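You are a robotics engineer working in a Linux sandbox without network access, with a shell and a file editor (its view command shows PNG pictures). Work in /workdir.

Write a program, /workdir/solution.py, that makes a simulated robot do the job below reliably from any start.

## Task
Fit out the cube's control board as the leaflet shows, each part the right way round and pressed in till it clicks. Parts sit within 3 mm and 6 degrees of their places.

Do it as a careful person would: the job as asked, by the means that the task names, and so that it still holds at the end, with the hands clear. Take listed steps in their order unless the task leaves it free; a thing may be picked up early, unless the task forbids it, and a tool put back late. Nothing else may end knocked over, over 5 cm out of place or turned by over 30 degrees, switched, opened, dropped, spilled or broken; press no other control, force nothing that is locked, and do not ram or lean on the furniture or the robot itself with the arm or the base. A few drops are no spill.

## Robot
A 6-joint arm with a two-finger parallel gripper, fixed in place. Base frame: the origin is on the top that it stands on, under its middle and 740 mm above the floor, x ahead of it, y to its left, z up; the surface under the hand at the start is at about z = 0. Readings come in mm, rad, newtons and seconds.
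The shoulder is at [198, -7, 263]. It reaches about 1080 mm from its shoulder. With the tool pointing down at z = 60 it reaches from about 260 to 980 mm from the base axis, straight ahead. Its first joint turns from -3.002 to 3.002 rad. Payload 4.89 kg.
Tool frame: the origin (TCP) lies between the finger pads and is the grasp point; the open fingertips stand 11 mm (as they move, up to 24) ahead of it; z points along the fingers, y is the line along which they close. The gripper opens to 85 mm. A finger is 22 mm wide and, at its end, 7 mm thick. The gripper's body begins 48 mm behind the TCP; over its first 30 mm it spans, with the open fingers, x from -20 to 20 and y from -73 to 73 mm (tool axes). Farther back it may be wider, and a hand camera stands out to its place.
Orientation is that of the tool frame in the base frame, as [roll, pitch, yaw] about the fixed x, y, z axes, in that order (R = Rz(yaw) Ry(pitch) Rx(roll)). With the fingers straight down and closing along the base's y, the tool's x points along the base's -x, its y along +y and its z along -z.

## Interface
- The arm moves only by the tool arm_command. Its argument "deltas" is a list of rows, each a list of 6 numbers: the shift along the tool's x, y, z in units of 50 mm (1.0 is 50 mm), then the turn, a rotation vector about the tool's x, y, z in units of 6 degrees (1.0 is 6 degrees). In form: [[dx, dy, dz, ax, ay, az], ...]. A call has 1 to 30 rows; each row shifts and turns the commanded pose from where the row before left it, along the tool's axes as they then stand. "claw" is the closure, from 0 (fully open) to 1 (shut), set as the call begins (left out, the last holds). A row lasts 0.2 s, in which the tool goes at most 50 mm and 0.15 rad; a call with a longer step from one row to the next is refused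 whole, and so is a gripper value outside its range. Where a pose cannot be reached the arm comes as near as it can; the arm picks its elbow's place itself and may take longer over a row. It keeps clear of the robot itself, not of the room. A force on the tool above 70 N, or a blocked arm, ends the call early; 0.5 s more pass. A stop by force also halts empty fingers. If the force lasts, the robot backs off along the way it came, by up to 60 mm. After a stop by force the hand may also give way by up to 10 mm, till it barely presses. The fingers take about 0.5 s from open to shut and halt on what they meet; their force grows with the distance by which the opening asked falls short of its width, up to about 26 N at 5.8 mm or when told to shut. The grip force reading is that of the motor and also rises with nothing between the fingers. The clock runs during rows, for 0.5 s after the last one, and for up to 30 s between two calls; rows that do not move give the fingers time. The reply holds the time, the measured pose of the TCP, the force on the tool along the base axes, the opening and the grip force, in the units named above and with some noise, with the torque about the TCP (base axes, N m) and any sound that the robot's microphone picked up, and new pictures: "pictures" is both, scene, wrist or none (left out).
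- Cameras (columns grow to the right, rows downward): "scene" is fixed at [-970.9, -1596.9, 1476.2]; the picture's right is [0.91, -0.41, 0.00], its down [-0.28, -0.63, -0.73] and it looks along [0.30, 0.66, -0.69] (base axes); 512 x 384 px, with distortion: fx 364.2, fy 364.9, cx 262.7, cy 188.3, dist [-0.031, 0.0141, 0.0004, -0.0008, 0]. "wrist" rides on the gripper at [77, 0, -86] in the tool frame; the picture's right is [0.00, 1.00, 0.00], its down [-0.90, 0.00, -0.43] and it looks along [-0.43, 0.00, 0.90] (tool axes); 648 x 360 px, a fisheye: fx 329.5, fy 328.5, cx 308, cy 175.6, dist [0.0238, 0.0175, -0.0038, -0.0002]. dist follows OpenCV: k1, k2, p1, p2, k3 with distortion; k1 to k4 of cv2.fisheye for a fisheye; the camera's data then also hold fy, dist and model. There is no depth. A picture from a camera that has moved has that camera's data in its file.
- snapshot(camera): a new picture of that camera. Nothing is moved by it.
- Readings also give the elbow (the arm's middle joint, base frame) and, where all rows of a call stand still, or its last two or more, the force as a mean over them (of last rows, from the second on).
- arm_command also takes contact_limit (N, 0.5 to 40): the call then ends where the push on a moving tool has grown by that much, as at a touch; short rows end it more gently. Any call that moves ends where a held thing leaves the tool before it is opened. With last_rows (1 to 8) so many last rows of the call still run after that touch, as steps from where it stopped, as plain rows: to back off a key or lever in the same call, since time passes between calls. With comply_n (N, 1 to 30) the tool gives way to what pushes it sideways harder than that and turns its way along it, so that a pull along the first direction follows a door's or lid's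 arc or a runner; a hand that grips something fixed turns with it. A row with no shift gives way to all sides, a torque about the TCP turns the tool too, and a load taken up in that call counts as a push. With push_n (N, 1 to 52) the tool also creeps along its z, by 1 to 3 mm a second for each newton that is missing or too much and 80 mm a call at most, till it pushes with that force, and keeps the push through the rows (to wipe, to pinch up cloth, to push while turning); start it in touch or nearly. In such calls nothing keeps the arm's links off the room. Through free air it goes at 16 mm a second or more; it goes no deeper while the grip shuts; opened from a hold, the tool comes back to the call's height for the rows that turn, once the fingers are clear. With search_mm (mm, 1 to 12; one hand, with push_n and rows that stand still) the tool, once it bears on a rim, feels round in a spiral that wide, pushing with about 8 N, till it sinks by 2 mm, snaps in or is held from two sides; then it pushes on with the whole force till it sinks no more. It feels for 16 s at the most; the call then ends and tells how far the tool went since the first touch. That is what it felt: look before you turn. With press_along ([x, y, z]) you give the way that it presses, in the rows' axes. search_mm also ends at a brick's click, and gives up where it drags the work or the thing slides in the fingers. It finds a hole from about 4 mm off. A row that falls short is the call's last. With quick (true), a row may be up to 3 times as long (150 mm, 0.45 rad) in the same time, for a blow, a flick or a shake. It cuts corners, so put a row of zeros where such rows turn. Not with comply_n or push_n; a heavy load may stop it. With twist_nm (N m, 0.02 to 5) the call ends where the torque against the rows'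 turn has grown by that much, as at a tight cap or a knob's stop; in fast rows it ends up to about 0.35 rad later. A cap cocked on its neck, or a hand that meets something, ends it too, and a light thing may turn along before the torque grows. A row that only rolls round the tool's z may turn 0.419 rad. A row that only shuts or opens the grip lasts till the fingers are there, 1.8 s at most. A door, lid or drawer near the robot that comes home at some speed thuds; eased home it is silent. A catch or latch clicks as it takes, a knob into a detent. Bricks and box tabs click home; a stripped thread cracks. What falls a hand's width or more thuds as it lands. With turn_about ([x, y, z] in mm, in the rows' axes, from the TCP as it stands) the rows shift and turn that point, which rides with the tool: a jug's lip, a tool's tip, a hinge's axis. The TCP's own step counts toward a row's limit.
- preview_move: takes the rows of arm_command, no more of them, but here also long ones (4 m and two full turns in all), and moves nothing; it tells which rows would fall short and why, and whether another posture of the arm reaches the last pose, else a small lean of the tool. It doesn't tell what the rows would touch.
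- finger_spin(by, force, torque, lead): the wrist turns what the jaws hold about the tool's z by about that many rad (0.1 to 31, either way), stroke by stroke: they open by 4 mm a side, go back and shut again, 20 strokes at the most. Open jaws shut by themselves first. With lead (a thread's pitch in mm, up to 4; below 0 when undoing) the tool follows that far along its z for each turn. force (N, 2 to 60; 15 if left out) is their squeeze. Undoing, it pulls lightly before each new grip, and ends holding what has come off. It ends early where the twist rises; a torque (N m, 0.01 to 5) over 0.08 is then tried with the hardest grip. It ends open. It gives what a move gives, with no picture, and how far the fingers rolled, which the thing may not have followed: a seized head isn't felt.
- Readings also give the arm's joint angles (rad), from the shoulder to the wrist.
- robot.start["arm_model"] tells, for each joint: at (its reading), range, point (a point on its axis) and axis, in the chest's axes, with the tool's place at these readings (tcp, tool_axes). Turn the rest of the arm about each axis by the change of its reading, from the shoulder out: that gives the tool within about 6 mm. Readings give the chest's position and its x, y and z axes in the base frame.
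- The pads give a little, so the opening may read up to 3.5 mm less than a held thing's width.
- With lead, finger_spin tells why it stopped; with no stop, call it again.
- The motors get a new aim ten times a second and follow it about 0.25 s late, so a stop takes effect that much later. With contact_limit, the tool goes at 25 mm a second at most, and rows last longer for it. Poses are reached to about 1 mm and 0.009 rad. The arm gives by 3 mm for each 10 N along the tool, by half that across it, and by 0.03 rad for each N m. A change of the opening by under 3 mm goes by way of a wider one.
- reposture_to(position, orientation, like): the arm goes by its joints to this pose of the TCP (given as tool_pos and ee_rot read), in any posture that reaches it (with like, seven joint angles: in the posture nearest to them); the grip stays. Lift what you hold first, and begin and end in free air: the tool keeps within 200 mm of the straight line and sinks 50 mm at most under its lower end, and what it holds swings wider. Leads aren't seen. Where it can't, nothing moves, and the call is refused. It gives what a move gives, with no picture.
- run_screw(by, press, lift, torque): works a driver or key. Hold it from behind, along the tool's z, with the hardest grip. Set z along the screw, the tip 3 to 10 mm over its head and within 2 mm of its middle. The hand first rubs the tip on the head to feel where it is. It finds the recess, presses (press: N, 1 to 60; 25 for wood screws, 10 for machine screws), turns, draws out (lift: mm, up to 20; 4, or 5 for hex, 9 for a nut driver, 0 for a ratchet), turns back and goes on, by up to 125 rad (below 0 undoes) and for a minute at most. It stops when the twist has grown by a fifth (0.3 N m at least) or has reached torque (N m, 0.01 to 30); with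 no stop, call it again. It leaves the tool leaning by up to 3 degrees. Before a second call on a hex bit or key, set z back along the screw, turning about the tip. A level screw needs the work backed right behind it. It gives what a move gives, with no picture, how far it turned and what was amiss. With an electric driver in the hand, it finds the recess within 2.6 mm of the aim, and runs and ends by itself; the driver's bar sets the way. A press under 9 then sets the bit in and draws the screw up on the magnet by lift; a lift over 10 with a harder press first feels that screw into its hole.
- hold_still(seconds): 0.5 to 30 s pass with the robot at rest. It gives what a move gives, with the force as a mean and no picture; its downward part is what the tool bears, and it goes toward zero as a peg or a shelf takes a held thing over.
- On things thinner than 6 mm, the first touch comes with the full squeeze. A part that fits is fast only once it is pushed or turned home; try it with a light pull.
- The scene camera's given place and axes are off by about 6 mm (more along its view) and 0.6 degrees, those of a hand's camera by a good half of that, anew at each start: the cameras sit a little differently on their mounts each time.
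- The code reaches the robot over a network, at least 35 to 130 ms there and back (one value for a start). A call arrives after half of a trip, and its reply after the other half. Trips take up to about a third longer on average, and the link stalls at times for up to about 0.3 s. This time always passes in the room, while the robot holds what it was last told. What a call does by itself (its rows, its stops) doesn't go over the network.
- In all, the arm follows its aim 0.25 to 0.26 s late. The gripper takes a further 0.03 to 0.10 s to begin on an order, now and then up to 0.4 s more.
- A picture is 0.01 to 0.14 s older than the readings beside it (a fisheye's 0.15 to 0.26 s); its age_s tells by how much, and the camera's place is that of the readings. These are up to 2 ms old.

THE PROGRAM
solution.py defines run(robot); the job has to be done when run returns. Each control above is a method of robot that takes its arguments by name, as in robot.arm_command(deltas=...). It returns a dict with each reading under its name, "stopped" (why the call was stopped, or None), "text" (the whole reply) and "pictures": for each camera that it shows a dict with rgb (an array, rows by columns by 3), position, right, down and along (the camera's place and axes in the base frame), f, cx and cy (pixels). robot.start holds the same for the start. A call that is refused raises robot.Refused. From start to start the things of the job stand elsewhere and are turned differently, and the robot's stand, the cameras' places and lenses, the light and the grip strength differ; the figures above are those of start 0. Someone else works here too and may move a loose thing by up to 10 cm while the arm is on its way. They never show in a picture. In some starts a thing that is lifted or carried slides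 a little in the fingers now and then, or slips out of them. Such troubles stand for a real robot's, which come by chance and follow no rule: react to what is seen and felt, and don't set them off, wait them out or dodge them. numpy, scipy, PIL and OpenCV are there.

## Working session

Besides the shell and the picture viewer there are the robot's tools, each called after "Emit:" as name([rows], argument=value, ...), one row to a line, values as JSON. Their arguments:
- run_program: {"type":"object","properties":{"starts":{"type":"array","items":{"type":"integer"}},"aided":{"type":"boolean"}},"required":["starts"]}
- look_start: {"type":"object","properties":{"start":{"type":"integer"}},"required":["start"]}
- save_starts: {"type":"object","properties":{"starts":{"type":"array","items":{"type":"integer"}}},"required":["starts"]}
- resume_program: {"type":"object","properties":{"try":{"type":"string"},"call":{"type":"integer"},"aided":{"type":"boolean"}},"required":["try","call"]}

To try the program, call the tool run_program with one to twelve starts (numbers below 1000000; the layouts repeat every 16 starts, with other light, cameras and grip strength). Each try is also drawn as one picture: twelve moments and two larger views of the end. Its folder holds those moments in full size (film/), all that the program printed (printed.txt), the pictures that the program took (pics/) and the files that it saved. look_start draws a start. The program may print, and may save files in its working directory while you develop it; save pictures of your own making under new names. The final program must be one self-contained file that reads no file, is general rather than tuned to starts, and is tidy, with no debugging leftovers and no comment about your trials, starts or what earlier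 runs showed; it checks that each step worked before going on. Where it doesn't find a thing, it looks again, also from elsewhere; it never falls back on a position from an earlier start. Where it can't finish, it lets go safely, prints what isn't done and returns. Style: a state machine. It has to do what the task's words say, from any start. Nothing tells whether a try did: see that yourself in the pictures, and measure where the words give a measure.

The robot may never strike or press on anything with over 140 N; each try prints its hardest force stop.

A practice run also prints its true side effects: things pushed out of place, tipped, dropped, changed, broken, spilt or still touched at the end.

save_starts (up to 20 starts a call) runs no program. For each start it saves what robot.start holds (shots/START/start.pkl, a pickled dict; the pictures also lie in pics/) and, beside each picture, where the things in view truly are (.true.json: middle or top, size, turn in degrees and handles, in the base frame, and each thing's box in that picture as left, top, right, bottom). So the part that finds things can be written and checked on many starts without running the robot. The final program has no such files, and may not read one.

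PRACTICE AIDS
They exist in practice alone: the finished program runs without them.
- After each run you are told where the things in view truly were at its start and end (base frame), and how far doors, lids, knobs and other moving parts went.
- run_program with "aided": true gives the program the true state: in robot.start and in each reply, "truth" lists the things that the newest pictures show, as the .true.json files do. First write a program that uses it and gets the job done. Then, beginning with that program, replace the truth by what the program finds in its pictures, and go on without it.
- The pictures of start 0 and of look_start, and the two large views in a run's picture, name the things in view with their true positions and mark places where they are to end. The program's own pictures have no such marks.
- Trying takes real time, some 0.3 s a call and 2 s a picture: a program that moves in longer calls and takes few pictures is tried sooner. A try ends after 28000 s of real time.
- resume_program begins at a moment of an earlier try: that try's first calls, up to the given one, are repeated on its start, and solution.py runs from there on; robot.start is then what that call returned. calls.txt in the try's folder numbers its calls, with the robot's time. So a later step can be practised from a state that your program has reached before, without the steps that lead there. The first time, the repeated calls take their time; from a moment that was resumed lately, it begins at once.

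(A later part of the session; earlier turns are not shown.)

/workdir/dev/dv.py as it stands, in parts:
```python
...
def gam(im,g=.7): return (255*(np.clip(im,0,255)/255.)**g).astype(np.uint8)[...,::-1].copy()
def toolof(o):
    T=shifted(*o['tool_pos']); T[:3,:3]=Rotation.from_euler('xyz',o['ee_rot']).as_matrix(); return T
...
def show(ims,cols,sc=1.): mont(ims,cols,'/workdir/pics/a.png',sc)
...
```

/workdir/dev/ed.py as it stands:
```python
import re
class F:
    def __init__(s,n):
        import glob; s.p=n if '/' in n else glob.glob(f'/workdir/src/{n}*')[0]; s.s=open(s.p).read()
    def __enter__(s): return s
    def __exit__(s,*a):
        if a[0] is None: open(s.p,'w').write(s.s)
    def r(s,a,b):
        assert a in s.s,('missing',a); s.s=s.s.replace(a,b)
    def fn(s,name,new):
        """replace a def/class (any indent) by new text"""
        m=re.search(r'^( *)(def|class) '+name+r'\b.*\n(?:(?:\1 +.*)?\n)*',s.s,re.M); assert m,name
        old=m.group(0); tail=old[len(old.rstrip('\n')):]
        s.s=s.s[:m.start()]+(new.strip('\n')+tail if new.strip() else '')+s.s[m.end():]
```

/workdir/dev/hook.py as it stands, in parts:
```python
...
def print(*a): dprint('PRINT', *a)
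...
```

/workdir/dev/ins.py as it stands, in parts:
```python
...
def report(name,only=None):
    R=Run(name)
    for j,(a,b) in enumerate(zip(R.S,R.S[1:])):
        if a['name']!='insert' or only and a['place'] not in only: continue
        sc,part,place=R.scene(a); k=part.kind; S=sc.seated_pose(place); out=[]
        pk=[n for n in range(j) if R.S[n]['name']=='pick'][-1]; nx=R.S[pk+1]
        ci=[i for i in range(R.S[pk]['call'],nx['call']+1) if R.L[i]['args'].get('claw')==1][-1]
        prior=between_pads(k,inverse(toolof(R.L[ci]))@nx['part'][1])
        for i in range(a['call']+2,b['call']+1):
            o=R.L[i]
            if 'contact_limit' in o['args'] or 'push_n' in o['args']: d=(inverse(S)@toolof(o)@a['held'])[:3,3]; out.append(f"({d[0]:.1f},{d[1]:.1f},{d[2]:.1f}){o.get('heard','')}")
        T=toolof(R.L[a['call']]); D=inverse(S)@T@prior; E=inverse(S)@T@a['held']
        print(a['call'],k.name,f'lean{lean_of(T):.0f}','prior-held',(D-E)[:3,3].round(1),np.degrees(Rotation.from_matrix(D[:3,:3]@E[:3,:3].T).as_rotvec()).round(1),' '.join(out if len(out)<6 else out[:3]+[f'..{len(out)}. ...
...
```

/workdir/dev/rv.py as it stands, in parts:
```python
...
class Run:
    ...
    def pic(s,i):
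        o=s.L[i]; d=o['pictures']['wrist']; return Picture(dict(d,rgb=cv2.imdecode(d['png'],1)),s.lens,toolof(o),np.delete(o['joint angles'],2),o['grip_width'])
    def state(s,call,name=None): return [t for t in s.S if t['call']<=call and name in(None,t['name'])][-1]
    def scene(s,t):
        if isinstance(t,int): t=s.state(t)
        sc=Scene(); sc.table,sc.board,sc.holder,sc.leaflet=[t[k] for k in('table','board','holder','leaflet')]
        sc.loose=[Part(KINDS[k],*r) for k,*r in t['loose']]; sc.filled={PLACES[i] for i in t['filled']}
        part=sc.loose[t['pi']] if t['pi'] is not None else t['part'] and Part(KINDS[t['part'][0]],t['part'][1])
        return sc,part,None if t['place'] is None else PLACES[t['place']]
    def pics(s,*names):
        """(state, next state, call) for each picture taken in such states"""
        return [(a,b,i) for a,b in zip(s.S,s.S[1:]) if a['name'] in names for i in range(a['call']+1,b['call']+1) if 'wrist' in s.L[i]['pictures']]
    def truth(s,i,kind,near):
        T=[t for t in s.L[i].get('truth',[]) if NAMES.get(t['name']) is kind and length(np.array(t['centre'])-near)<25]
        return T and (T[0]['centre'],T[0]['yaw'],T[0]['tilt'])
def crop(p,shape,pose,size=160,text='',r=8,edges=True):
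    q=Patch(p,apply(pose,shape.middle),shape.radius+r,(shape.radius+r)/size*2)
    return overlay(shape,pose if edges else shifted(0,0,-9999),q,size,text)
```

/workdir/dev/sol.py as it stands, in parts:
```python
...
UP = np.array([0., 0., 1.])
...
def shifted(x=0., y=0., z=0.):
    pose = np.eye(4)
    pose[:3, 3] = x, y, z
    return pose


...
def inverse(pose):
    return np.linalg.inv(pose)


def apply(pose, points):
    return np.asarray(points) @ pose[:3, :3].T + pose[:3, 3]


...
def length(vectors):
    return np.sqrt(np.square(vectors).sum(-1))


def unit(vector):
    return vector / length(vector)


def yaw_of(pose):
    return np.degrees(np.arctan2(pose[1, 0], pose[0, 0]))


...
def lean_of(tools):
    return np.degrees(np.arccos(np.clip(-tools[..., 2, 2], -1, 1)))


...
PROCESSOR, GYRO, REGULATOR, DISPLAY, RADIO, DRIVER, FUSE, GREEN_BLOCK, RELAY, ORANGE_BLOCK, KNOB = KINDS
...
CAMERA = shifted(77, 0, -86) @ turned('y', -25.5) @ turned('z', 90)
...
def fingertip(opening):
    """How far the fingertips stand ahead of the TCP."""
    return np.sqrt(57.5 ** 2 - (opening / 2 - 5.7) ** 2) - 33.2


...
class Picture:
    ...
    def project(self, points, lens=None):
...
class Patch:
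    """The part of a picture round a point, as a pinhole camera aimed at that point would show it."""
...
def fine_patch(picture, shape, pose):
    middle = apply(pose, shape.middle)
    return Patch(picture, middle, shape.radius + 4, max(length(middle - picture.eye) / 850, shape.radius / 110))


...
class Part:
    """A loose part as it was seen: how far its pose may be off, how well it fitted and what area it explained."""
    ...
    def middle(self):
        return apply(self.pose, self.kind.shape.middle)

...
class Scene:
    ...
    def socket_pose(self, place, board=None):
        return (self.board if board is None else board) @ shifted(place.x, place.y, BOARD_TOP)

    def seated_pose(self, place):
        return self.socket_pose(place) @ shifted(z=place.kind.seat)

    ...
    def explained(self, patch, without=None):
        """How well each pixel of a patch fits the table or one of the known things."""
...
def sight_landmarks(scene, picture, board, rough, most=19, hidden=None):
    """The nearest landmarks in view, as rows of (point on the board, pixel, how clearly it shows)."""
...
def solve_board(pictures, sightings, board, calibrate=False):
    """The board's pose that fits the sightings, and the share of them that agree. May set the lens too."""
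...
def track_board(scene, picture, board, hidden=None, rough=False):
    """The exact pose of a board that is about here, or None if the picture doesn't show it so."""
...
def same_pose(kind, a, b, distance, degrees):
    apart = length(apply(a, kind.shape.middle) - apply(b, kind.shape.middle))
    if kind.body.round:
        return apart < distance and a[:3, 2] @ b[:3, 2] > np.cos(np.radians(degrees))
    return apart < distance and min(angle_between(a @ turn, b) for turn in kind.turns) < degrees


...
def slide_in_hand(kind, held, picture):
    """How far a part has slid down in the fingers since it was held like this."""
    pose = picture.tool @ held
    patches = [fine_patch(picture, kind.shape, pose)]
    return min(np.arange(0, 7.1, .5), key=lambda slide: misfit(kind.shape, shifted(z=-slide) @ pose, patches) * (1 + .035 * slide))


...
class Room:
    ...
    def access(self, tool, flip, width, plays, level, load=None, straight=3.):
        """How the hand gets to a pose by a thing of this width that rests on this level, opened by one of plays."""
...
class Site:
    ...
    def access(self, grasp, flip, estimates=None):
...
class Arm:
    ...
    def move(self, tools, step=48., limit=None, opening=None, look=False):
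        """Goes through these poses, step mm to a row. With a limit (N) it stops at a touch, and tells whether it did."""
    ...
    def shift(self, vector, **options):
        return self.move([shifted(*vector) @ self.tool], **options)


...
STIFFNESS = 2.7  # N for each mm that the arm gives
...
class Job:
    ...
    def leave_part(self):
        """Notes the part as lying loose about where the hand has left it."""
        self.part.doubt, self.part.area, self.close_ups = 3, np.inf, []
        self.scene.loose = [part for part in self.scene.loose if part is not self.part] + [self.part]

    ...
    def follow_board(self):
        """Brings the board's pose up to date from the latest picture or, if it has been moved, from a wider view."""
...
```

```bash
cd /workdir; cat > dev/st.sh <<'E'
#!/bin/sh
# st.sh RUN from to : condensed state log
awk -v a=$2 -v b=$3 '/^    [0-9]/{c=$1} c>=a&&c<=b{ if(/^== /){ if($2!="choose"&&$2!="make_plan"){ printf "%s%s@%s", ($3!=k?"\n" $3 $4 " ":" "), substr($2,1,4), c; k=$3} } else if(/locate_part/){gsub(/[\047(),]|locate_part|tilt/,""); gsub(/ +/," "); printf " {%s}", $0} else if(/^plan/){printf " <%s %s %s/%s>", $2,$3,$7,$8} else if(/^SETBACK/){printf " !%s!", substr($0,9,38)} else if(/slide_in/&&$2>0){printf " slide%s",$2} else if(/plan_nudge/){printf " push%d,%d",substr($2,2)$3,$4} }' /workdir/runs/$1/dev.txt; echo
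E
sh dev/st.sh 016_start4 10 999 | cut -c1-900
```

```text
(0,'processor') look@11 { [270.2 321.5 7.2] -12.9 0 q 0.61 1} <direct 0.8 0.0/0.0> pick@12 { [270.5 321.8 7.2] -13.1 0 q 0.64 2} carr@17 !carry STRESS drop! reco@21 sear@22 look@23 { [608.4 314.9 23.7] -3.8 0 q 0.45 1} look@24 { [605.8 315.4 28.0] 3.2 12 q 0.53 2} look@25 { [605.9 315.3 28.1] 3.5 12 q 0.47 3} <direct 1.6 10.0/2.0> pick@26 { [605.9 315.3 28.0] 3.5 12 q 0.48 4} carr@32 inse@33 rele@35
(1,'gyro') look@37 { [196.6 418.1 6.6] -35.9 0 q 0.72 1} <direct 1.1 10.0/10.0> pick@38 { [196.6 418.4 6.7] -36.0 0 q 0.74 2} carr@43 !carry STRESS drop! reco@47 sear@48 look@49 { [464.7 268.2 23.2] 3.3 0 q 0.71 1} look@50 { [464.4 268.2 23.3] 3.0 0 q 0.73 2} look@51 { [464.5 268.1 23.3] 2.9 0 q 0.73 3} <direct 2.6 10.0/10.0> pick@53 { [464.6 268.1 23.3] 2.9 0 q 0.74 4} carr@58 inse@59 rele@61 pres@63
(2,'regulator') look@68 { [214.6 230.2 11.1] 168.3 0 q 0.66 1} <direct 1.2 15.0/15.0> pick@69 { [214.7 230.4 11.1] 168.3 0 q 0.59 2} carr@75 !carry STRESS drop! reco@80 sear@81 sear@82 sear@83 sear@85 sear@86 sear@88 sear@89 sear@91 sear@92 sear@94 sear@97 sear@100 sear@102 sear@103 sear@106 sear@108 !search no regulator is to be seen! reco@108 sear@108 sear@109 sear@111 sear@113 sear@114 sear@116 sear@117 sear@120 sear@121 sear@123 sear@126 sear@128 sear@130 sear@132 sear@134 sear@136 sear@138 sear@140 sear@141 sear@143 sear@145 sear@147 !search no regulator is to be seen! reco@147
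(3,'display') sear@147 sear@148 sear@149 sear@151 look@153 { [53.3 423.3 7.5] 38.3 0 q 0.74 1} <direct 1.5 5.0/5.0> pick@154 { [53.2 423.2 7.5] 38.3 0 q 0.75 2} carr@159 !carry STRESS drop! reco@163 sear@164 look@165 { [640.2 317.9 7.5] 20.0 0 q 0.35 1} look@166 { [641.5 320.4 11.0] 9.0 22 q 0.57 2} look@167 { [641.5 320.5 11.0] 9.0 22 q 0.59 3} <direct 1.8 21.0/2.0> pick@168 { [641.6 320.5 11.0] 9.0 22 q 0.59 4} carr@173 inse@174 rele@176 pres@178
(4,'radio') look@183 { [72.9 360.0 7.2] 89.0 0 q 0.66 1} <direct 0.6 0.0/0.0> pick@184 { [72.8 360.1 7.2] 89.0 0 q 0.66 2} carr@189 !carry STRESS drop! reco@193 sear@194 look@195 { [558.3 334.7 23.8] -110.1 0 q 0.68 1} look@196 { [558.2 334.8 23.8] -109.9 0 q 0.68 2} look@197 { [558.3 334.7 23.8] -110.0 0 q 0.68 3} <direct 1.5 15.0/15.0> pick@199 { [558.3 334.6 23.8] -110.0 0 q 0.68 4} carr@204 inse@205 rele@207 pres@209
(5,'driver') look@214 { [464.8 119.7 12.5] 163.1 0 q 0.55 1} <direct 1.0 10.0/10.0> pick@215 { [464.8 119.5 12.5] 163.1 0 q 0.58 2} carr@220 !carry STRESS drop! reco@225 sear@226 look@227 { [251.1 336.4 11.6] 170.6 118 q 0.61 1} <STAGE 1.6 25.0/18.0> pick@228 { [250.9 336.5 11.6] 170.7 118 q 0.55 2} set_@233 look@239 { [79.7 489.9 14.2] -90.4 75 q 0.49 1} <direct 3.0 40.0/35.0> pick@240 { [79.6 489.9 14.2] -90.2 75 q 0.43 2} carr@245 inse@247 rele@249
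(6,'driver') look@252 { [69.1 244.1 12.5] 114.8 0 q 0.62 1} <direct 1.1 15.0/15.0> pick@253 { [69.2 244.2 12.5] 115.0 0 q 0.62 2} carr@258 !carry STRESS drop! reco@262 sear@263 sear@264 sear@265 look@266 { [273.8 205.2 12.5] -146.6 0 q 0.3 1} look@267 { [274.0 205.2 12.5] -146.7 0 q 0.43 2} <direct 1.3 5.0/5.0> pick@269 { [273.9 205.3 12.5] -146.5 0 q 0.41 3} carr@274 inse@275 rele@277
(7,'driver') sear@279 sear@280 sear@282 sear@285 sear@287 sear@289 sear@291 sear@293 sear@294 sear@296 sear@299 sear@302 sear@303 sear@305 sear@306 sear@309 !search no driver is to be seen! reco@309 sear@309 sear@310 sear@311 sear@312 sear@314 sear@315 sear@316 sear@317 sear@318 sear@319 sear@321 sear@322 sear@323 sear@325 sear@326 sear@329 sear@330 sear@332 sear@334 sear@336 sear@338 sear@341 !search no driver is to be seen! reco@341
(8,'fuse') sear@341 sear@343 sear@344 sear@346 look@347 { [543.3 123.4 2.1] 21.1 86 q 0.7 1} <direct 5.4 55.0/31.0> pick@348 { [543.5 123.0 2.1] 21.0 86 q 0.71 2} carr@354 !carry STRESS drop! reco@359 sear@360 look@361 { [514.6 427.5 2.1] -122.8 86 q 0.62 1} <STAGE 6.0 10.0/10.0> pick@362 { [514.8 427.3 2.1] -122.6 86 q 0.68 2} set_@367 look@373 { [600.4 108.2 2.1] 0.2 86 q 0.72 1} <direct 5.4 55.0/31.0> pick@374 { [600.3 108.2 2.1] -0.1 86 q 0.71 2} carr@379 slide1.5 inse@381 rele@385 pres@387
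(9,'fuse') look@392 { [746.5 319.2 12.1] 9.6 86 q 0.62 1} look@393 { [746.7 318.9 12.1] 9.8 86 q 0.62 2} look@394 { [746.8 318.7 12.1] 10.1 86 q 0.67 3} <direct 5.9 55.0/31.0> pick@395 { [746.9 318.6 12.1] 10.2 86 q 0.69 4} carr@400 !carry STRESS drop! reco@405 sear@406 look@407 { [348.6 321.6 18.7] -88.1 86 q 0.32 1} look@408 { [348.7 321.5 18.7] -88.5 86 q 0.44 2} look@409 { [348.6 321.5 18.7] -89.2 86 q 0.32 3}
```

```bash
cd /workdir; sh dev/st.sh 016_start10 60 999 | cut -c1-700;  sh dev/st.sh 016_start2 275 340 | cut -c1-500; cd dev; cat > t_a.py <<'E'
from rv import *
ims=[]
for rn,c,pt in (('016_start4',81,(539,238,28)),('016_start4',263,(391,344,31)),('016_start4',360,(318,305,2)),('016_start2',285,(460,-273,24)),('016_start2',286,(460,-273,24))):
    R=Run(rn); t=[t for t in R.S if t['call']<c][-1]; sc,part,place=R.scene(t)
    c=next(i for i in range(c,999) if 'wrist' in R.L[i]['pictures'])
    p=R.pic(c); q=Patch(p,np.array(pt,float),55,.5)
    ims+=[gam(q.image*(.6+.4*q.valid[...,None])),gam(np.dstack([sc.explained(q)*255]*3),1)]
show(ims[::2]+ims[1::2],5)
E
python t_a.py
```

```text
(1,'gyro') carr@60 inse@61 rele@63 pres@65
(2,'regulator') look@70 { [384.6 -164.3 11.1] 55.9 0 q 0.7 1} <direct 0.8 0.0/0.0> pick@71 { [384.3 -164.1 11.1] -124.2 0 q 0.67 2} <direct 0.8 0.0/0.0> pick@72 { [384.3 -164.3 11.1] -124.4 0 q 0.67 3} carr@77 !carry STRESS drop! reco@81 sear@82 sear@83 sear@84 sear@86 sear@87 sear@89 sear@92 sear@94 sear@96 sear@99 sear@101 sear@102 sear@104 sear@105 sear@106 sear@108 sear@111 !search no regulator is to be seen! reco@111 sear@111 sear@112 sear@113 sear@114 sear@115 sear@116 sear@117 sear@119 sear@121 sear@123 sear@125 sear@128 sear@131 sear@134 sear@136 sear@138 sear@141 sear@143 sear@145 sear@147 sear@148 !search no regulator is to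 be seen! reco@148
(3,'display') sear@148 sear@149 sear@151 sear@153 look@154 { [398.6 -93.8 7.5] 118.3 0 q 0.56 1} <direct 1.5 5.0/5.0> pick@155 { [398.8 -93.5 7.5] 118.3 0 q 0.61 2} carr@160 !carry STRESS drop! reco@165 sear@166 sear@167 look@168 { [308.4 -434.9 32.1] -92.7 0 q 0.4 1} look@169 { [310.3 -438.3 29.4] -101.6 27 q 0.44 2} look@170 { [310.2 -438.4 29.2] -101.7 28 q 0.4 3} <direct 4.6 26.0/1.0> pick@171 { [310.3 -438.4 29.2] -101.6 28 q 0.38 4} carr@177 inse@178 rele@180 pres@182
(4,'radio') look@187 { [430.8 68.7 7.2] -60.7 0 q 0.64 1} <direct 0.6 0.0/0.0> pick@188 { [430.8 68.5 7.2] -60.8 0 q 0.66 2} carr@193 !carry STRESS drop! reco@197 sear@198 look@199 { [359.3 -564.7 7.2] 138.2 180 q 0.53 1} look@200 { [358.7 -563.9 8.5] 136.3 162 q 0.68 2}
 { [882.8 -251.0 12.0] 96.3 0 q 0.63 1} <direct 0.8 0.0/0.0>
(12,'green pick@275 { [882.7 -251.1 12.0] 96.5 0 q 0.65 2} carr@280 !carry the part has left the fingers! reco@282 !recover stopped in row 2: the held thi! reco@283 sear@284 sear@285 sear@286 look@287 { [887.9 -386.2 6.9] -158.3 90 q 0.7 1} <direct 3.9 50.0/40.0> pick@289 { [887.8 -385.8 6.9] -158.2 90 q 0.73 2} carr@295 inse@298 rele@306
(13,'green sear@308 sear@310 sear@312 sear@313 sear@315 sear@317 sear@319 sear@320 sear@321 sear@322 sear@323 sear@325 sear@327 sear@328 sear@330 sear@331 sear@333 sear@335 sear@337 sear@339
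```

View /workdir/pics/a.png

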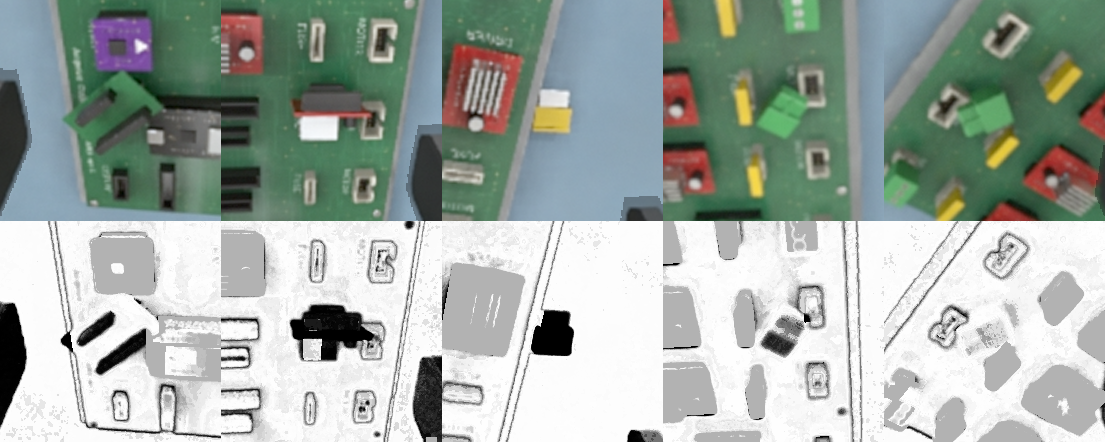

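```bash
cd /workdir; sh dev/st.sh 016_start2 166 240 | cut -c1-900;  sh dev/st.sh 016_start11 200 300 | cut -c1-1000; awk '/^    28[3-8] /,/^    289/' runs/016_start11/dev.txt | cut -c1-120 | head -12; cd dev;  cat > t_a.py <<'E'
from rv import *
ims=[]
for rn,c in (('016_start2',175),('016_start11',210),('016_start12',141),('016_start2',207),('016_start11',229)):
    R=Run(rn); c=next(i for i in range(c,0,-1) if 'wrist' in R.L[i]['pictures']); t=[t for t in R.S if t['call']<c][-1]; sc,part,place=R.scene(t)
    p=R.pic(c); ims.append(crop(p,FUSE.shape,p.tool@t['held'],220,f"{rn[9:]}:{c} w{p.opening}",8))
show(ims,5)
E
python t_a.py
```

```text
(8,'fuse') look@166 { [633.7 -402.8 2.1] -22.2 86 q 0.73 1} <direct 6.5 45.0/41.0> pick@167 { [633.7 -402.7 2.1] -22.4 86 q 0.67 2} carr@173 slide7.0 !carry the part has slid too far in the! reco@175 set_@177 look@183 { [386.2 -416.3 2.1] -29.5 86 q 0.7 1} <direct 5.4 55.0/31.0> pick@184 { [386.1 -416.6 2.1] -29.7 86 q 0.64 2} carr@190 slide1.5 inse@192 rele@194 pres@196
(9,'fuse') look@201 { [596.3 -518.7 2.1] -20.8 86 q 0.69 1} <direct 5.4 55.0/31.0> pick@202 { [596.1 -518.9 2.1] -20.3 86 q 0.66 2} carr@208 slide2.0 inse@210 rele@212 !release the fuse does not stand in its! reco@214 look@214 { [462.7 -292.5 26.7] 42.0 86 q 0.28 1} look@215 { [460.4 -290.7 32.7] 43.3 3 q 0.6 2} look@216 { [460.5 -290.7 32.7] 43.1 4 q 0.65 3} pres@218
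(10,'fuse') look@223 { [911.0 -220.4 2.1] -29.0 86 q 0.7 1} <STAGE 1.6 0.0/0.0> pick@224 { [911.1 -220.0 2.1] -29.2 86 q 0.69 2} set_@229 look@235 { [492.1 -68.4 2.1] -31.6 86 q 0.73 1} <direct 5.4 55.0/31.0> pick@236 { [492.0 -68.5 2.1] -31.5 86 q 0.72 2}

(10,'fuse') look@201 { [815.7 -260.8 2.1] 1.4 86 q 0.61 1} <direct 5.4 35.0/51.0> pick@202 { [815.6 -260.6 2.1] 1.4 86 q 0.63 2} carr@208 slide7.0 !carry the part has slid too far in the! reco@210 set_@212 look@218 { [488.8 -445.2 2.1] 0.6 86 q 0.71 1} <direct 5.4 35.0/51.0> pick@219 { [488.9 -445.2 2.1] 0.8 86 q 0.67 2} carr@224 slide4.5 inse@226 rele@228 pres@230 !press the fuse does not click home! reco@237 look@238 { [550.2 -167.6 18.7] -93.2 86 q 0.49 1} look@239 { [550.5 -167.6 18.3] -91.6 79 q 0.51 2} look@240 { [550.5 -167.5 18.6] -92.8 81 q 0.51 3} <direct 6.1 30.0/51.0> pick@242 { [550.4 -167.5 18.7] -93.0 86 q 0.45 4} <direct 6.8 35.0/51.0> pick@244 { [550.7 -167.5 18.7] -93.2 86 q 0.38 4} carr@249 slide2.0 inse@251 rele@253 pres@255
(11,'green look@260 { [787.0 -404.5 12.0] -96.5 0 q 0.64 1} <direct 0.8 0.0/0.0> pick@261 { [786.8 -404.6 12.0] -96.6 0 q 0.64 2} carr@266 inse@267 rele@269
(12,'green look@271 { [947.3 -314.0 6.9] -144.3 90 q 0.7 1} <direct 3.6 45.0/45.0> pick@272 { [947.3 -313.7 6.9] -143.7 90 q 0.75 2} carr@278 slide0.5 !carry the socket cannot be reached wit! reco@288 set_@289 look@296 { [489.1 -440.2 12.0] -178.7 0 q 0.71 1} <direct 0.8 0.0/0.0> pick@297 { [489.0 -440.5 12.0] -179.4 0 q 0.68 2}
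    283 944.6 21  [590.3, -124.4, 84.0] [0.07, 0.2, -0.21] w 17.3 PIC   
   slide_in_hand 0.0
   track_board None
    284 950.0 21  [548.4, -214.4, 139.6] [0.04, 0.04, 0.1] w 17.0 PIC   
   track_board [-0.4, 0.2, 0.0, 0.0, 0.0, -0.0]
    285 957.6 21  [590.2, -123.9, 85.4] [0.19, -0.12, 0.13] w 17.0 PIC   
   slide_in_hand 0.0
   track_board None
    286 963.1 21  [547.2, -213.8, 139.0] [-0.04, -0.24, 0.31] w 17.0 PIC   
   track_board [-0.2, -0.4, 0.0, 0.0, 0.0, -0.5]
    287 970.9 21  [591.3, -123.0, 86.6] [0.08, 0.03, -0.13] w 17.0 PIC   
   slide_in_hand 0.0Traceback (most recent call last):
  File "/workdir/dev/t_a.py", line 5, in <module>
    p=R.pic(c); ims.append(crop(p,FUSE.shape,p.tool@t['held'],220,f"{rn[9:]}:{c} w{p.opening}",8))
                                             ~~~~~~^~~~~~~~~~
ValueError: matmul: Input operand 1 does not have enough dimensions (has 0, gufunc core with signature (n?,k),(k,m?)->(n?,m?) requires 1)
```

```bash
cd /workdir/dev; cat > t_a.py <<'E'
from rv import *
ims=[]
for rn,c in (('016_start2',175),('016_start11',210),('016_start12',141),('016_start2',210),('016_start11',226),('016_start2',192)):
    R=Run(rn); c=next(i for i in range(c,0,-1) if 'wrist' in R.L[i]['pictures']); t=[t for t in R.S if t['call']<c][-1]; sc,part,place=R.scene(t)
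    p=R.pic(c); ims.append(crop(p,FUSE.shape,p.tool@t['held'],216,f"{rn[9:]}:{c} w{p.opening}",8))
R=Run('016_start11'); a=np.hstack(ims)
c2=next(i for i in range(372,0,-1) if 'wrist' in R.L[i]['pictures'] and R.L[i]['tool_pos'][2]<100)
b=np.hstack([gam(R.pic(c).data['rgb']) for c in (283,c2)])
cv2.imwrite('../pics/a.png',np.vstack([a,b]))
E
python t_a.py; cd ..; awk '/^    22[6-9] |^    23[0-6] /' runs/016_start11/dev.txt | cut -c1-100; awk '/^    21[0-9] /' runs/016_start2/dev.txt | cut -c1-100
```

```text
    226 739.3 4  [561.2, -171.0, 76.1] [-0.06, 0.47, 0.0] w 19.1 PIC   
    227 741.5 4 L6 [558.3, -169.8, 58.6] [-0.1, -0.4, 0.9] w 19.1    
    228 745.3 17 L8 [561.5, -171.8, 48.4] [0.6, -0.3, 0.1] w 19.1  stopped in row 16  
    229 746.5 2  [561.1, -170.7, 48.4] [0.24, 0.02, 0.16] w 24.9    
    230 748.1 5  [561.3, -171.9, 76.3] [-0.04, -0.22, 0.06] w 24.9 PIC   
    231 753.4 22  [536.5, -168.9, 75.4] [-1.3, 0.4, -0.1] w 0.0    
    232 754.2 1 L6 [537.5, -169.9, 70.4] [-0.4, 0.4, -0.8] w 0.0    
    233 757.0 10 L3 [538.1, -170.8, 61.4] [0.6, 0.2, 1.4] w 0.0  stopped in row 10  
    234 758.8 6 L12 [538.1, -169.9, 60.4] [0.7, -2.4, 12.6] w 0.0    
    235 761.0 7 L20 [538.2, -169.8, 60.7] [-0.3, 0.0, 4.5] w 0.0  stopped in row 7:  
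    236 763.9 11 L30 [539.1, -170.2, 58.8] [4.5, -2.5, 24.9] w 0.0    
    210 648.6 28  [445.2, -276.4, 82.1] [0.02, 0.31, -0.22] w 19.1 PIC   
    211 650.7 5 L6 [446.7, -277.3, 60.0] [0.2, -0.1, 0.0] w 19.1    
    212 653.8 16 L8 [447.0, -277.0, 51.9] [-2.5, -1.8, 1.2] w 19.1  stopped in row 13  
    213 655.0 2  [447.6, -276.1, 51.5] [-0.49, -0.37, 0.05] w 25.1    
    214 656.5 5  [445.4, -275.8, 82.6] [0.2, -0.21, 0.07] w 25.1 PIC   
    215 660.4 15  [452.6, -284.2, 96.9] [-0.06, -0.3, -0.1] w 85.3 PIC   
    216 666.4 21  [465.0, -303.6, 93.7] [-0.18, 0.02, -0.05] w 85.3 PIC   
    217 678.1 28  [467.5, -286.6, 96.2] [-0.5, -0.5, 0.0] w 85.3    
    218 679.7 5  [469.0, -283.6, 97.2] [0.03, 0.15, -0.06] w 85.3 PIC   
    219 687.5 3  [459.3, -290.1, 76.7] [0.1, -0.9, 1.0] w 0.0    
```

View /workdir/pics/a.png

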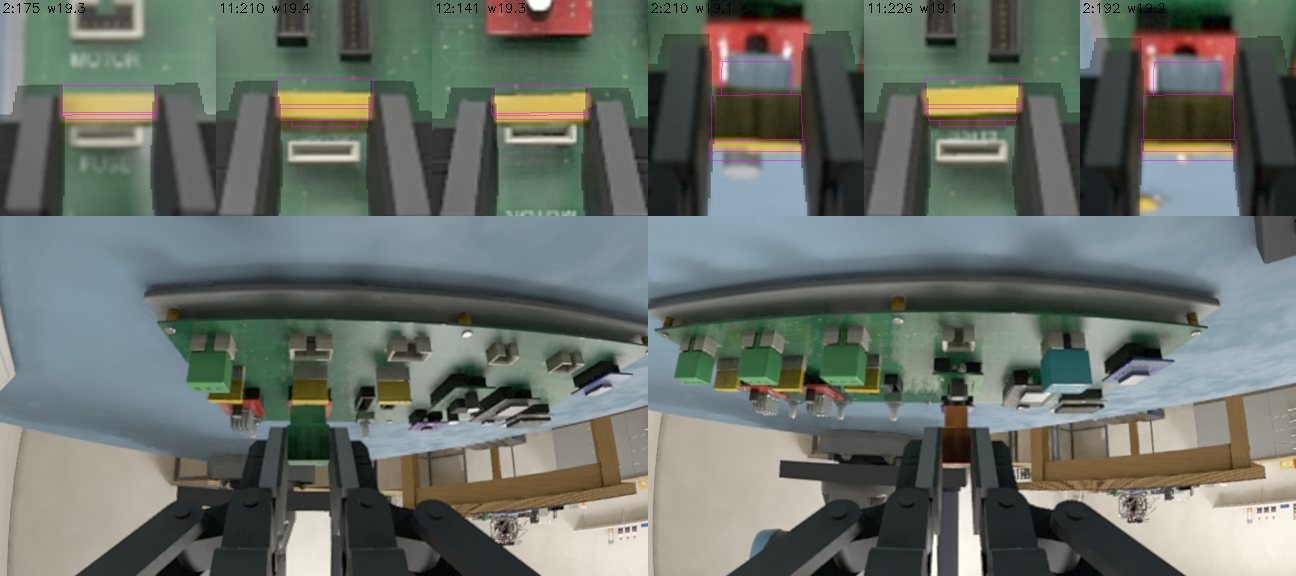

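```bash
cd /workdir/dev; cat > t_hold.py <<'E'
from rv import *
# t_hold.py kindname runs-glob: true minus believed pose of held parts over the socket (socket frame), then how the insertion went
for rn in sorted(glob.glob('/workdir/runs/'+sys.argv[2])):
    R=Run(os.path.basename(rn))
    for a,b,i in R.pics('carry'):
        sc,part,place=R.scene(a); k=part.kind
        if sys.argv[1] not in k.name or a['held'] is None or R.L[i]['tool_pos'][2]>110: continue
        T=toolof(R.L[i]); P=T@a['held']; m=k.shape.middle.copy()
        if k in (GREEN_BLOCK,ORANGE_BLOCK): m[1]=-1
        tr=R.truth(i,k,apply(P,m))
        if not tr: continue
        d=np.array(tr[0])-apply(P,m); g=inverse(a['held']); cam=(T@CAMERA)[2,3]-T[2,3]
        corner=min((apply(g,(x,0,fingertip(19))) for x in (-11,11)),key=lambda c:abs(c[1])+.0*c[2])
        pk=[t for t in R.S if t['name']=='pick' and t['call']<=a['call']][-1]; j=next(j for j in range(pk['call'],999) if R.L[j]['args'].get('claw')==1)
        print(rn[14:].replace('start',''),i,k.name[:3],f"lean {lean_of(toolof(R.L[j])):.0f}/{lean_of(T):.0f} cam {cam:.0f}",'tool',(d@T[:3,:3]).round(1),'dz %.1f'%d[2],'tilt',tr[2],'corner',corner[1:].round(1),'slide',slide_in_hand(k,a['held'],R.pic(i)),b['name'])
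E
python t_hold.py fuse '01[56]_start*'
```

```text
015_1 220 fus lean 50/36 cam 24 tool [1.2 0.1 0. ] dz -0.8 tilt 1 corner [-2.1 15.8] slide 0.5 insert
015_1 237 fus lean 45/41 cam 14 tool [ 2.2  1.  -1.5] dz -0.3 tilt 3 corner [-2.3 19.5] slide 0.0 insert
015_1 255 fus lean 40/46 cam 5 tool [ 2.2  0.4 -3.1] dz 0.6 tilt 23 corner [-2.2 19.4] slide 0.0 recover
015_1 257 fus lean 40/45 cam 5 tool [ 2.4  0.2 -3. ] dz 0.4 tilt 23 corner [-2.2 19.4] slide 0.0 recover
015_10 132 fus lean 50/36 cam 24 tool [ 1.6  0.5 -0.4] dz -0.6 tilt 5 corner [-2.5 14.5] slide 0.5 insert
015_10 151 fus lean 50/36 cam 24 tool [ 0.5 -0.9  0.2] dz -0.5 tilt 4 corner [-2.3 17. ] slide 0.0 insert
015_10 168 fus lean 50/36 cam 24 tool [ 0.8 -0.1  0.3] dz -0.7 tilt 0 corner [-2.2 16.1] slide 0.0 insert
015_4 168 fus lean 55/31 cam 34 tool [ 1.3 -0.2 -1.1] dz 0.3 tilt 1 corner [-2.4 14.6] slide 0.5 insert
015_4 187 fus lean 55/31 cam 34 tool [0.9 0.7 0.2] dz -0.7 tilt 2 corner [-2. 15.] slide 0.5 insert
015_5 174 fus lean 55/31 cam 35 tool [ 1.5 -0.6 -0.7] dz -0.2 tilt 1 corner [-1.9 15.5] slide 0.0 insert
015_5 192 fus lean 55/31 cam 34 tool [ 1.3  0.6 -0.9] dz 0.1 tilt 1 corner [-2.4 14.4] slide 0.0 insert
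015_5 194 fus lean 55/31 cam 35 tool [ 1.9 -0.2 -0.7] dz -0.4 tilt 0 corner [-2.4 14.4] slide 0.5 insert
015_6 139 fus lean 55/31 cam 34 tool [ 1.1 -0.1 -0. ] dz -0.6 tilt 2 corner [-2.  15.2] slide 0.0 insert
015_6 156 fus lean 55/31 cam 34 tool [ 0.4 -0.4  0.6] dz -0.7 tilt 0 corner [-2.8 15.2] slide 0.0 insert
015_6 178 fus lean 50/36 cam 23 tool [ 1.1  0.4 -0.2] dz -0.5 tilt 1 corner [-2.8 14.9] slide 0.5 insert
016_11 174 fus lean 35/51 cam 114 tool [-0.7 -0.4 -0. ] dz -0.6 tilt 1 corner [-2.8 17.8] slide 3.0 insert
016_11 192 fus lean 35/51 cam 114 tool [-1.5  0.7  0.4] dz -1.4 tilt 3 corner [-2.7 17.5] slide 4.5 insert
016_11 210 fus lean 35/51 cam 114 tool [-2.8 -0.2 -1.2] dz -1.4 tilt 1 corner [-2.6 17.6] slide 7.0 recover
016_11 226 fus lean 35/51 cam 114 tool [-0.4 -0.2 -1. ] dz 0.3 tilt 1 corner [-2.5 17.3] slide 4.5 insert
016_11 251 fus lean 35/51 cam 114 tool [ 0.1 -0.1  0.5] dz -0.2 tilt 1 corner [ 1.6 18.8] slide 2.0 insert
016_12 121 fus lean 55/31 cam 34 tool [ 1.6 -0.5  0.7] dz -1.4 tilt 3 corner [-2.3 15.5] slide 1.5 insert
016_12 141 fus lean 45/41 cam 115 tool [-1.6  0.1 -0.1] dz -0.9 tilt 2 corner [-2.5 16.5] slide 6.5 recover
016_12 158 fus lean 55/32 cam 33 tool [ 2.  -0.2  0.9] dz -1.8 tilt 3 corner [-2.4 15.1] slide 1.5 insert
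016_12 176 fus lean 45/41 cam 15 tool [ 1.2 -1.2  0. ] dz -0.8 tilt 3 corner [-2.6 16.9] slide 1.0 insert
016_13 145 fus lean 50/36 cam 24 tool [ 1.2 -0.3  0.4] dz -1.0 tilt 0 corner [-2.2 14.3] slide 0.5 insert
016_13 175 fus lean 55/31 cam 34 tool [0.6 0.  0.3] dz -0.5 tilt 0 corner [-2.4 14.6] slide 0.0 insert
016_13 197 fus lean 55/31 cam 34 tool [ 1.3 -0.4  0.4] dz -1.0 tilt 1 corner [-2.5 15.2] slide 0.5 insert
016_14 146 fus lean 55/31 cam 35 tool [2.  0.7 0.1] dz -1.1 tilt 1 corner [-2.4 14.3] slide 1.0 insert
016_14 176 fus lean 55/31 cam 34 tool [ 2.3 -0.1 -0.4] dz -0.9 tilt 5 corner [-2.3 15.1] slide 1.5 insert
016_2 175 fus lean 45/41 cam 115 tool [-1.5 -0.1 -0.2] dz -0.8 tilt 0 corner [-2.6 19. ] slide 7.0 recover
016_2 192 fus lean 55/31 cam 35 tool [ 1.3 -0.2  0.3] dz -1.0 tilt 2 corner [-2.4 15. ] slide 1.5 insert
016_2 210 fus lean 55/31 cam 34 tool [1.5 0.8 0.8] dz -1.5 tilt 3 corner [-2.3 14.1] slide 2.0 insert
016_2 242 fus lean 56/31 cam 34 tool [1.3 0.3 0.4] dz -1.0 tilt 1 corner [-2.4 16.1] slide 1.5 insert
016_4 381 fus lean 55/31 cam 34 tool [ 1.7 -0.1  0.3] dz -1.1 tilt 4 corner [-2.1 14.4] slide 1.5 insert
016_7 138 fus lean 35/51 cam 114 tool [-0.6 -0.3 -0.9] dz 0.1 tilt 0 corner [-2.6 17.1] slide 3.5 insert
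016_7 160 fus lean 35/51 cam 114 tool [-0.9 -0.5 -0.4] dz -0.5 tilt 1 corner [-2.7 17.5] slide 4.0 insert
016_8 123 fus lean 24/61 cam 109 tool [-1.5 -0.2 -1.6] dz -0.5 tilt 3 corner [-2.2 21.2] slide 3.5 insert
016_8 152 fus lean 35/51 cam 114 tool [-1.   0.3 -0.4] dz -0.5 tilt 2 corner [-2.6 18.7] slide 4.0 insert
016_8 184 fus lean 35/51 cam 114 tool [-0.6  0.1 -0.2] dz -0.3 tilt 3 corner [-2.5 16.4] slide 2.0 insert
```

```bash
cd /workdir/dev; cat ins.py; cat > t_strokes.py <<'E'
from rv import *
# t_strokes.py kind glob: believed plug offset (across: + = toward the hand, along), depth, per stroke
for rn in sorted(glob.glob('/workdir/runs/'+sys.argv[2])):
    R=Run(os.path.basename(rn)); out=[]
    for n,(a,b) in enumerate(zip(R.S,R.S[1:])):
        if a['name']!='insert': continue
        sc,part,place=R.scene(a); k=part.kind
        if sys.argv[1] not in k.name: continue
        held=R.S[n-1]['held']; s=[]
        for i in range(a['call']+1,b['call']+1):
            o=R.L[i]
            if o['args'].get('contact_limit') not in (8,12): continue
            T=toolof(o); S=sc.seated_pose(place); d=apply(inverse(S),(T@held)[:3,3]); sg=-np.sign((inverse(S)@T)[1,2]) if lean_of(T)>20 else 1
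            s.append(f"{d[0]:.1f},{d[1]*sg:.1f},h{d[2]:.1f}"+('*' if 'snap' in str(o.get('heard')) else ''))
        out.append(f"[{a['call']} "+' '.join(s)+']')
    if out: print(rn[14:].replace('start',''),*out)
E
python t_strokes.py fuse '016_start*'
```

```text
from rv import *
def report(name,only=None):
    R=Run(name)
    for j,(a,b) in enumerate(zip(R.S,R.S[1:])):
        if a['name']!='insert' or only and a['place'] not in only: continue
        sc,part,place=R.scene(a); k=part.kind; S=sc.seated_pose(place); out=[]
        pk=[n for n in range(j) if R.S[n]['name']=='pick'][-1]; nx=R.S[pk+1]
        ci=[i for i in range(R.S[pk]['call'],nx['call']+1) if R.L[i]['args'].get('claw')==1][-1]
        prior=between_pads(k,inverse(toolof(R.L[ci]))@nx['part'][1])
        for i in range(a['call']+2,b['call']+1):
            o=R.L[i]
            if 'contact_limit' in o['args'] or 'push_n' in o['args']: d=(inverse(S)@toolof(o)@a['held'])[:3,3]; out.append(f"({d[0]:.1f},{d[1]:.1f},{d[2]:.1f}){o.get('heard','')}")
        T=toolof(R.L[a['call']]); D=inverse(S)@T@prior; E=inverse(S)@T@a['held']
        print(a['call'],k.name,f'lean{lean_of(T):.0f}','prior-held',(D-E)[:3,3].round(1),np.degrees(Rotation.from_matrix(D[:3,:3]@E[:3,:3].T).as_rotvec()).round(1),' '.join(out if len(out)<6 else out[:3]+[f'..{len(out)}..']+out[-2:]),b['name'])
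if __name__=='__main__': report(sys.argv[1],eval(sys.argv[2]) if len(sys.argv)>2 else None)
016_11 [174 -0.3,-0.3,h4.0] [192 0.8,-0.4,h5.2] [226 0.8,1.3,h7.7] [251 -0.5,-0.4,h4.1]
016_12 [121 -1.0,-0.2,h5.3] [158 -0.9,-0.5,h6.1] [176 -0.5,0.1,h4.9]
016_13 [145 -0.3,-0.2,h4.5] [175 -0.2,-0.5,h5.2 -0.1,-0.2,h4.7 0.0,-0.4,h4.4] [197 0.1,-0.3,h4.9]
016_14 [146 -0.1,-0.4,h4.3] [176 0.1,-1.1,h4.1]
016_2 [192 -0.2,-0.5,h4.3] [210 -0.5,-0.6,h6.4] [242 0.1,-0.6,h5.5]
016_4 [381 -1.0,-0.5,h6.3 -0.7,0.4,h5.5]
016_7 [138 0.2,-0.1,h3.9] [160 -0.1,-0.8,h4.3]
016_8 [123 0.5,-1.1,h4.7] [152 -0.6,-0.8,h4.4] [184 0.6,-0.5,h4.5]
```

```bash
cd /workdir/dev; for k in proc gyro regul disp radio driver block relay knob; do echo "$k: $(python t_strokes.py $k '016_start*' | grep -o '\[[^]]*\]' | sed 's/-\?[0-9.]*,-\?[0-9.]*,h//g; s/\[[0-9]* /[/' | tr '\n' ' ')"; done
```

```text
proc: [2.2] [0.6*] [0.0*] [2.8] [4.7 0.5*] [5.6 0.5*] [0.9] [1.6*] [1.6*] [0.4*] 
gyro: [2.0] [1.4*] [-0.1*] [3.4] [-0.1*] [1.6] [-0.4*] [2.2] [0.4*] [-0.2*] 
regul: [8.1 8.0 8.2 8.0 8.1 8.0 7.8 7.7] [1.3] [-0.1*] [1.5] [8.1 7.9 7.9 8.0 8.0 7.9 7.8 7.9] [1.1] [-0.2*] [6.0 3.2] [-0.0*] 
disp: [2.2] [3.4] [-0.2*] [6.1 4.4] [3.0] [3.2] [2.2] [-0.1*] 
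radio: [0.4*] [-0.2*] [1.0*] [0.3*] [3.2] [1.1] [2.2] [2.4] 
driver: [5.9 0.2*] [0.4*] [-0.0*] [0.3] [-0.0*] [1.3] [6.6 0.3*] [-0.0*] [0.5*] [0.2*] [0.9*] [-0.1*] [0.3*] [-0.3*] [0.4*] [0.2*] [5.5 0.0*] [-0.1*] [0.1*] [-0.1*] [0.1*] [0.0*] 
block: [0.2*] [-0.3*] [0.9*] [0.0*] [0.1*] [0.1*] [0.1*] [-0.1*] [0.1*] [-0.0*] [0.2*] [14.3 5.2 5.1 -0.2*] [0.7*] [0.3*] [0.2*] [0.4*] [0.3*] 
relay: [5.4 5.6 6.0 4.3] [3.5] [5.2 3.7] [4.1] 
knob: [0.3] [0.3] [-0.3*] [0.3] [-0.6*] [-0.6*] [-0.1*] [0.9] [-0.4*] [-0.4*] [-0.4*] [-0.2*] 
```

```bash
cd /workdir/dev; python - <<'E'
from ed import F
with F('50') as f:
    f.r("unit(line)[2] > -.5 or","unit(line)[2] > (-.5 if len(rows) > 3 else -.35) or")
    f.r('''    """How far a part has slid down in the fingers since it was held like this."""
    pose = picture.tool @ held
    patches = [fine_patch(picture, kind.shape, pose)]
    return min(np.arange(0, 7.1, .5), key''','''    """How far a part has slid down in the fingers since it was held like this; it can't be seen from straight above."""
    pose = picture.tool @ held
    patches = [fine_patch(picture, kind.shape, pose)]
    slides = np.arange(0, 7.1, .5) if patches[0].axes[2, 2] > -.9 else [0]
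    return min(slides, key''')
with F('80') as f:
    f.r("self.robot, self.lens, self.latched, self.clicks = robot, np.zeros(10), False, 0","self.robot, self.lens, self.shut, self.latched, self.clicks = robot, np.zeros(10), False, False, 0")
    f.r("options['claw'] = float(np.clip(1 - opening / 85, 0, 1))","options['claw'], self.shut = float(np.clip(1 - opening / 85, 0, 1)), opening == 0")
with F('90') as f:
    f.r("""            arm.move([shifted(z=-2) @ tool], step=.6, limit=2)
""","""            arm.move([shifted(z=-2) @ tool], step=.6, limit=2)
            arm.shift(UP * (max(arm.force[2], 0) / STIFFNESS + .4))
""")
    f.r("""            arm.move([], opening=max(access.opening, arm.opening + 4))
""","")
    f.r("""        scene, kind = self.scene, self.part.kind
        for _ in range(4):""","""        scene, kind, steady = self.scene, self.part.kind, False
        for _ in range(4):""")
    f.r("""            self.follow_board()
            if picture is self.arm.picture and same_pose(kind, planned, scene.seated_pose(self.place), 4, 3):
""","""            if not steady:
                self.follow_board()
            steady = same_pose(kind, planned, scene.seated_pose(self.place), 4, 3)
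            if steady and picture is self.arm.picture:
""")
    f.r("        for _ in range(8):\n            aim","        for stroke in range(8):\n            aim")
    f.r("if arm.latched or depth > 3.5:","if arm.latched or depth > max(3.5 - .6 * stroke, 1.7):")
    f.r("""        elif self.part and self.part not in scene.loose and not self.leads:
            self.leave_part()
""","""        elif arm.shut and arm.opening > 3:
            arm.move([], opening=arm.opening + 6)
        elif self.part and self.part not in scene.loose and not self.leads:
            self.leave_part()
""")
E
cat > t_a.py <<'E'
from rv import *
for rn in sorted(glob.glob('/workdir/runs/016_start*')):
    R=Run(os.path.basename(rn)); out=[]; n=0
    for a,b,i in R.pics('carry'):
        sc,part,place=R.scene(a)
        if a['held'] is None or R.L[i]['tool_pos'][2]>110: continue
        p=R.pic(i); B=track_board(sc,p,sc.board,Part(part.kind,p.tool@a['held'])); n+=1
        d=None if B is None else length(sc.socket_pose(place,B)[:3,3]-sc.socket_pose(place)[:3,3]).round(1)
        if d is None or d>.6: out.append(f'{i}:{d}')
    print(rn[14:],n,*out)
E
python t_a.py
```

```text
016_start10 3 178:0.8
016_start11 31 88:0.7 117:0.9 251:0.8 267:1.0 342:1.1 366:None 368:None 370:None 372:None 401:1.9
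016_start12 20 31:0.8 217:2.0 242:1.0 306:2.5 334:0.8
016_start13 13 69:0.8 213:0.8
016_start14 9 63:0.7 135:1.0
016_start15 0
016_start2 21 118:0.8 282:0.7 446:1.3
016_start3 3
016_start4 7 174:1.3 247:0.7
016_start7 10 61:0.9 80:0.9
016_start8 19 19:0.7 56:0.8 86:1.3 213:1.2 224:0.8 235:0.9 248:1.0
016_start9 0
```

```bash
cd /workdir/dev; cat > t_a.py <<'E'
from rv import *
for rn,i in (('016_start12',217),('016_start12',306),('016_start11',401),('016_start11',366),('016_start2',446),('016_start8',86),('016_start4',174),('016_start8',213)):
    R=Run(rn); a=R.state(i-1,'carry'); sc,part,place=R.scene(a); p=R.pic(i)
    tb=[t for t in R.L[i]['truth'] if t['name']=='control board'][0]
    rows=sight_landmarks(sc,p,sc.board,False,8,Part(part.kind,p.tool@a['held'])); B,sh=solve_board([p],[rows],sc.board)
    print(rn,i,part.kind.name,'true',tb['centre'][:2],tb['yaw'],'old',sc.board[:2,3].round(1),round(yaw_of(sc.board),1),'new',B[:2,3].round(1),round(yaw_of(B),1),round(sh,2))
    print('     ',length(p.project(apply(B,rows[:,:3]))-rows[:,3:5]).round(1),rows[:,5].round(1),(apply(B,rows[:,:3])-p.eye)[:,2]/length(apply(B,rows[:,:3])-p.eye))
E
python t_a.py
```

```text
016_start12 217 green block true [539.0, -118.0] -46.0 old [ 539.6 -117.2] -46.1 new [ 538.9 -119.1] -46.1 1.0
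      [1.  0.3 0.1 0.1 1.4 0.2 0.4 0.3] [0.9 0.9 0.9 0.8 0.6 0.8 0.8 0.9] [-0.88 -0.81 -0.72 -0.72 -0.69 -0.66 -0.59 -0.59]
016_start12 306 knob true [539.0, -119.0] -46.0 old [ 537.8 -117.8] -46.6 new [ 538.2 -119. ] -46.0 0.88
      [0.2 1.9 0.2 1.1 0.3 0.8 0.3 0.3] [0.8 0.7 0.8 0.7 0.8 0.8 0.9 0.8] [-0.98 -0.93 -0.83 -0.81 -0.75 -0.69 -0.66 -0.58]
016_start11 401 knob true [499.0, -196.0] -93.0 old [ 498.5 -195.5] -93.6 new [ 498.6 -196.3] -92.9 0.88
      [0.2 2.3 0.3 0.5 0.4 0.2 0.5 1.3] [0.9 0.8 0.8 0.9 0.9 0.9 0.9 0.9] [-0.98 -0.93 -0.83 -0.82 -0.83 -0.75 -0.68 -0.65]
016_start11 366 orange block true [499.0, -196.0] -93.0 old [ 498.4 -196.7] -92.9 new [ 498.4 -196.6] -92.8 0.33
      [0.] [0.9] [-0.41]
016_start2 446 knob true [540.0, -262.0] 45.0 old [ 539.6 -262.8] 44.1 new [ 539.7 -262.4] 44.6 1.0
      [0.3 0.  0.2 0.4 0.4 1.2 0.3 0. ] [0.9 0.9 0.9 0.9 0.9 0.9 0.9 0.9] [-0.98 -0.93 -0.85 -0.83 -0.77 -0.7  -0.67 -0.6 ]
016_start8 86 driver true [398.0, -177.0] 107.0 old [ 398.  -176.3] 107.5 new [ 397.3 -177.1] 107.4 1.0
      [0.1 0.4 0.3 0.2] [0.9 0.8 0.9 0.9] [-0.91 -0.89 -0.86 -0.72]
016_start4 174 display true [480.0, 300.0] 0.0 old [479.9 300.9] -0.4 new [480.3 300. ] 0.4 1.0
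      [0.7 0.2 0.9] [0.9 0.9 0.8] [-0.95 -0.79 -0.77]
016_start8 213 green block true [397.0, -177.0] 107.0 old [ 396.9 -176.5] 107.3 new [ 396.4 -177.5] 107.3 1.0
      [0.5 0.2 0.4 0.9] [0.8 0.8 0.8 0.9] [-0.54 -0.52 -0.47 -0.42]
```

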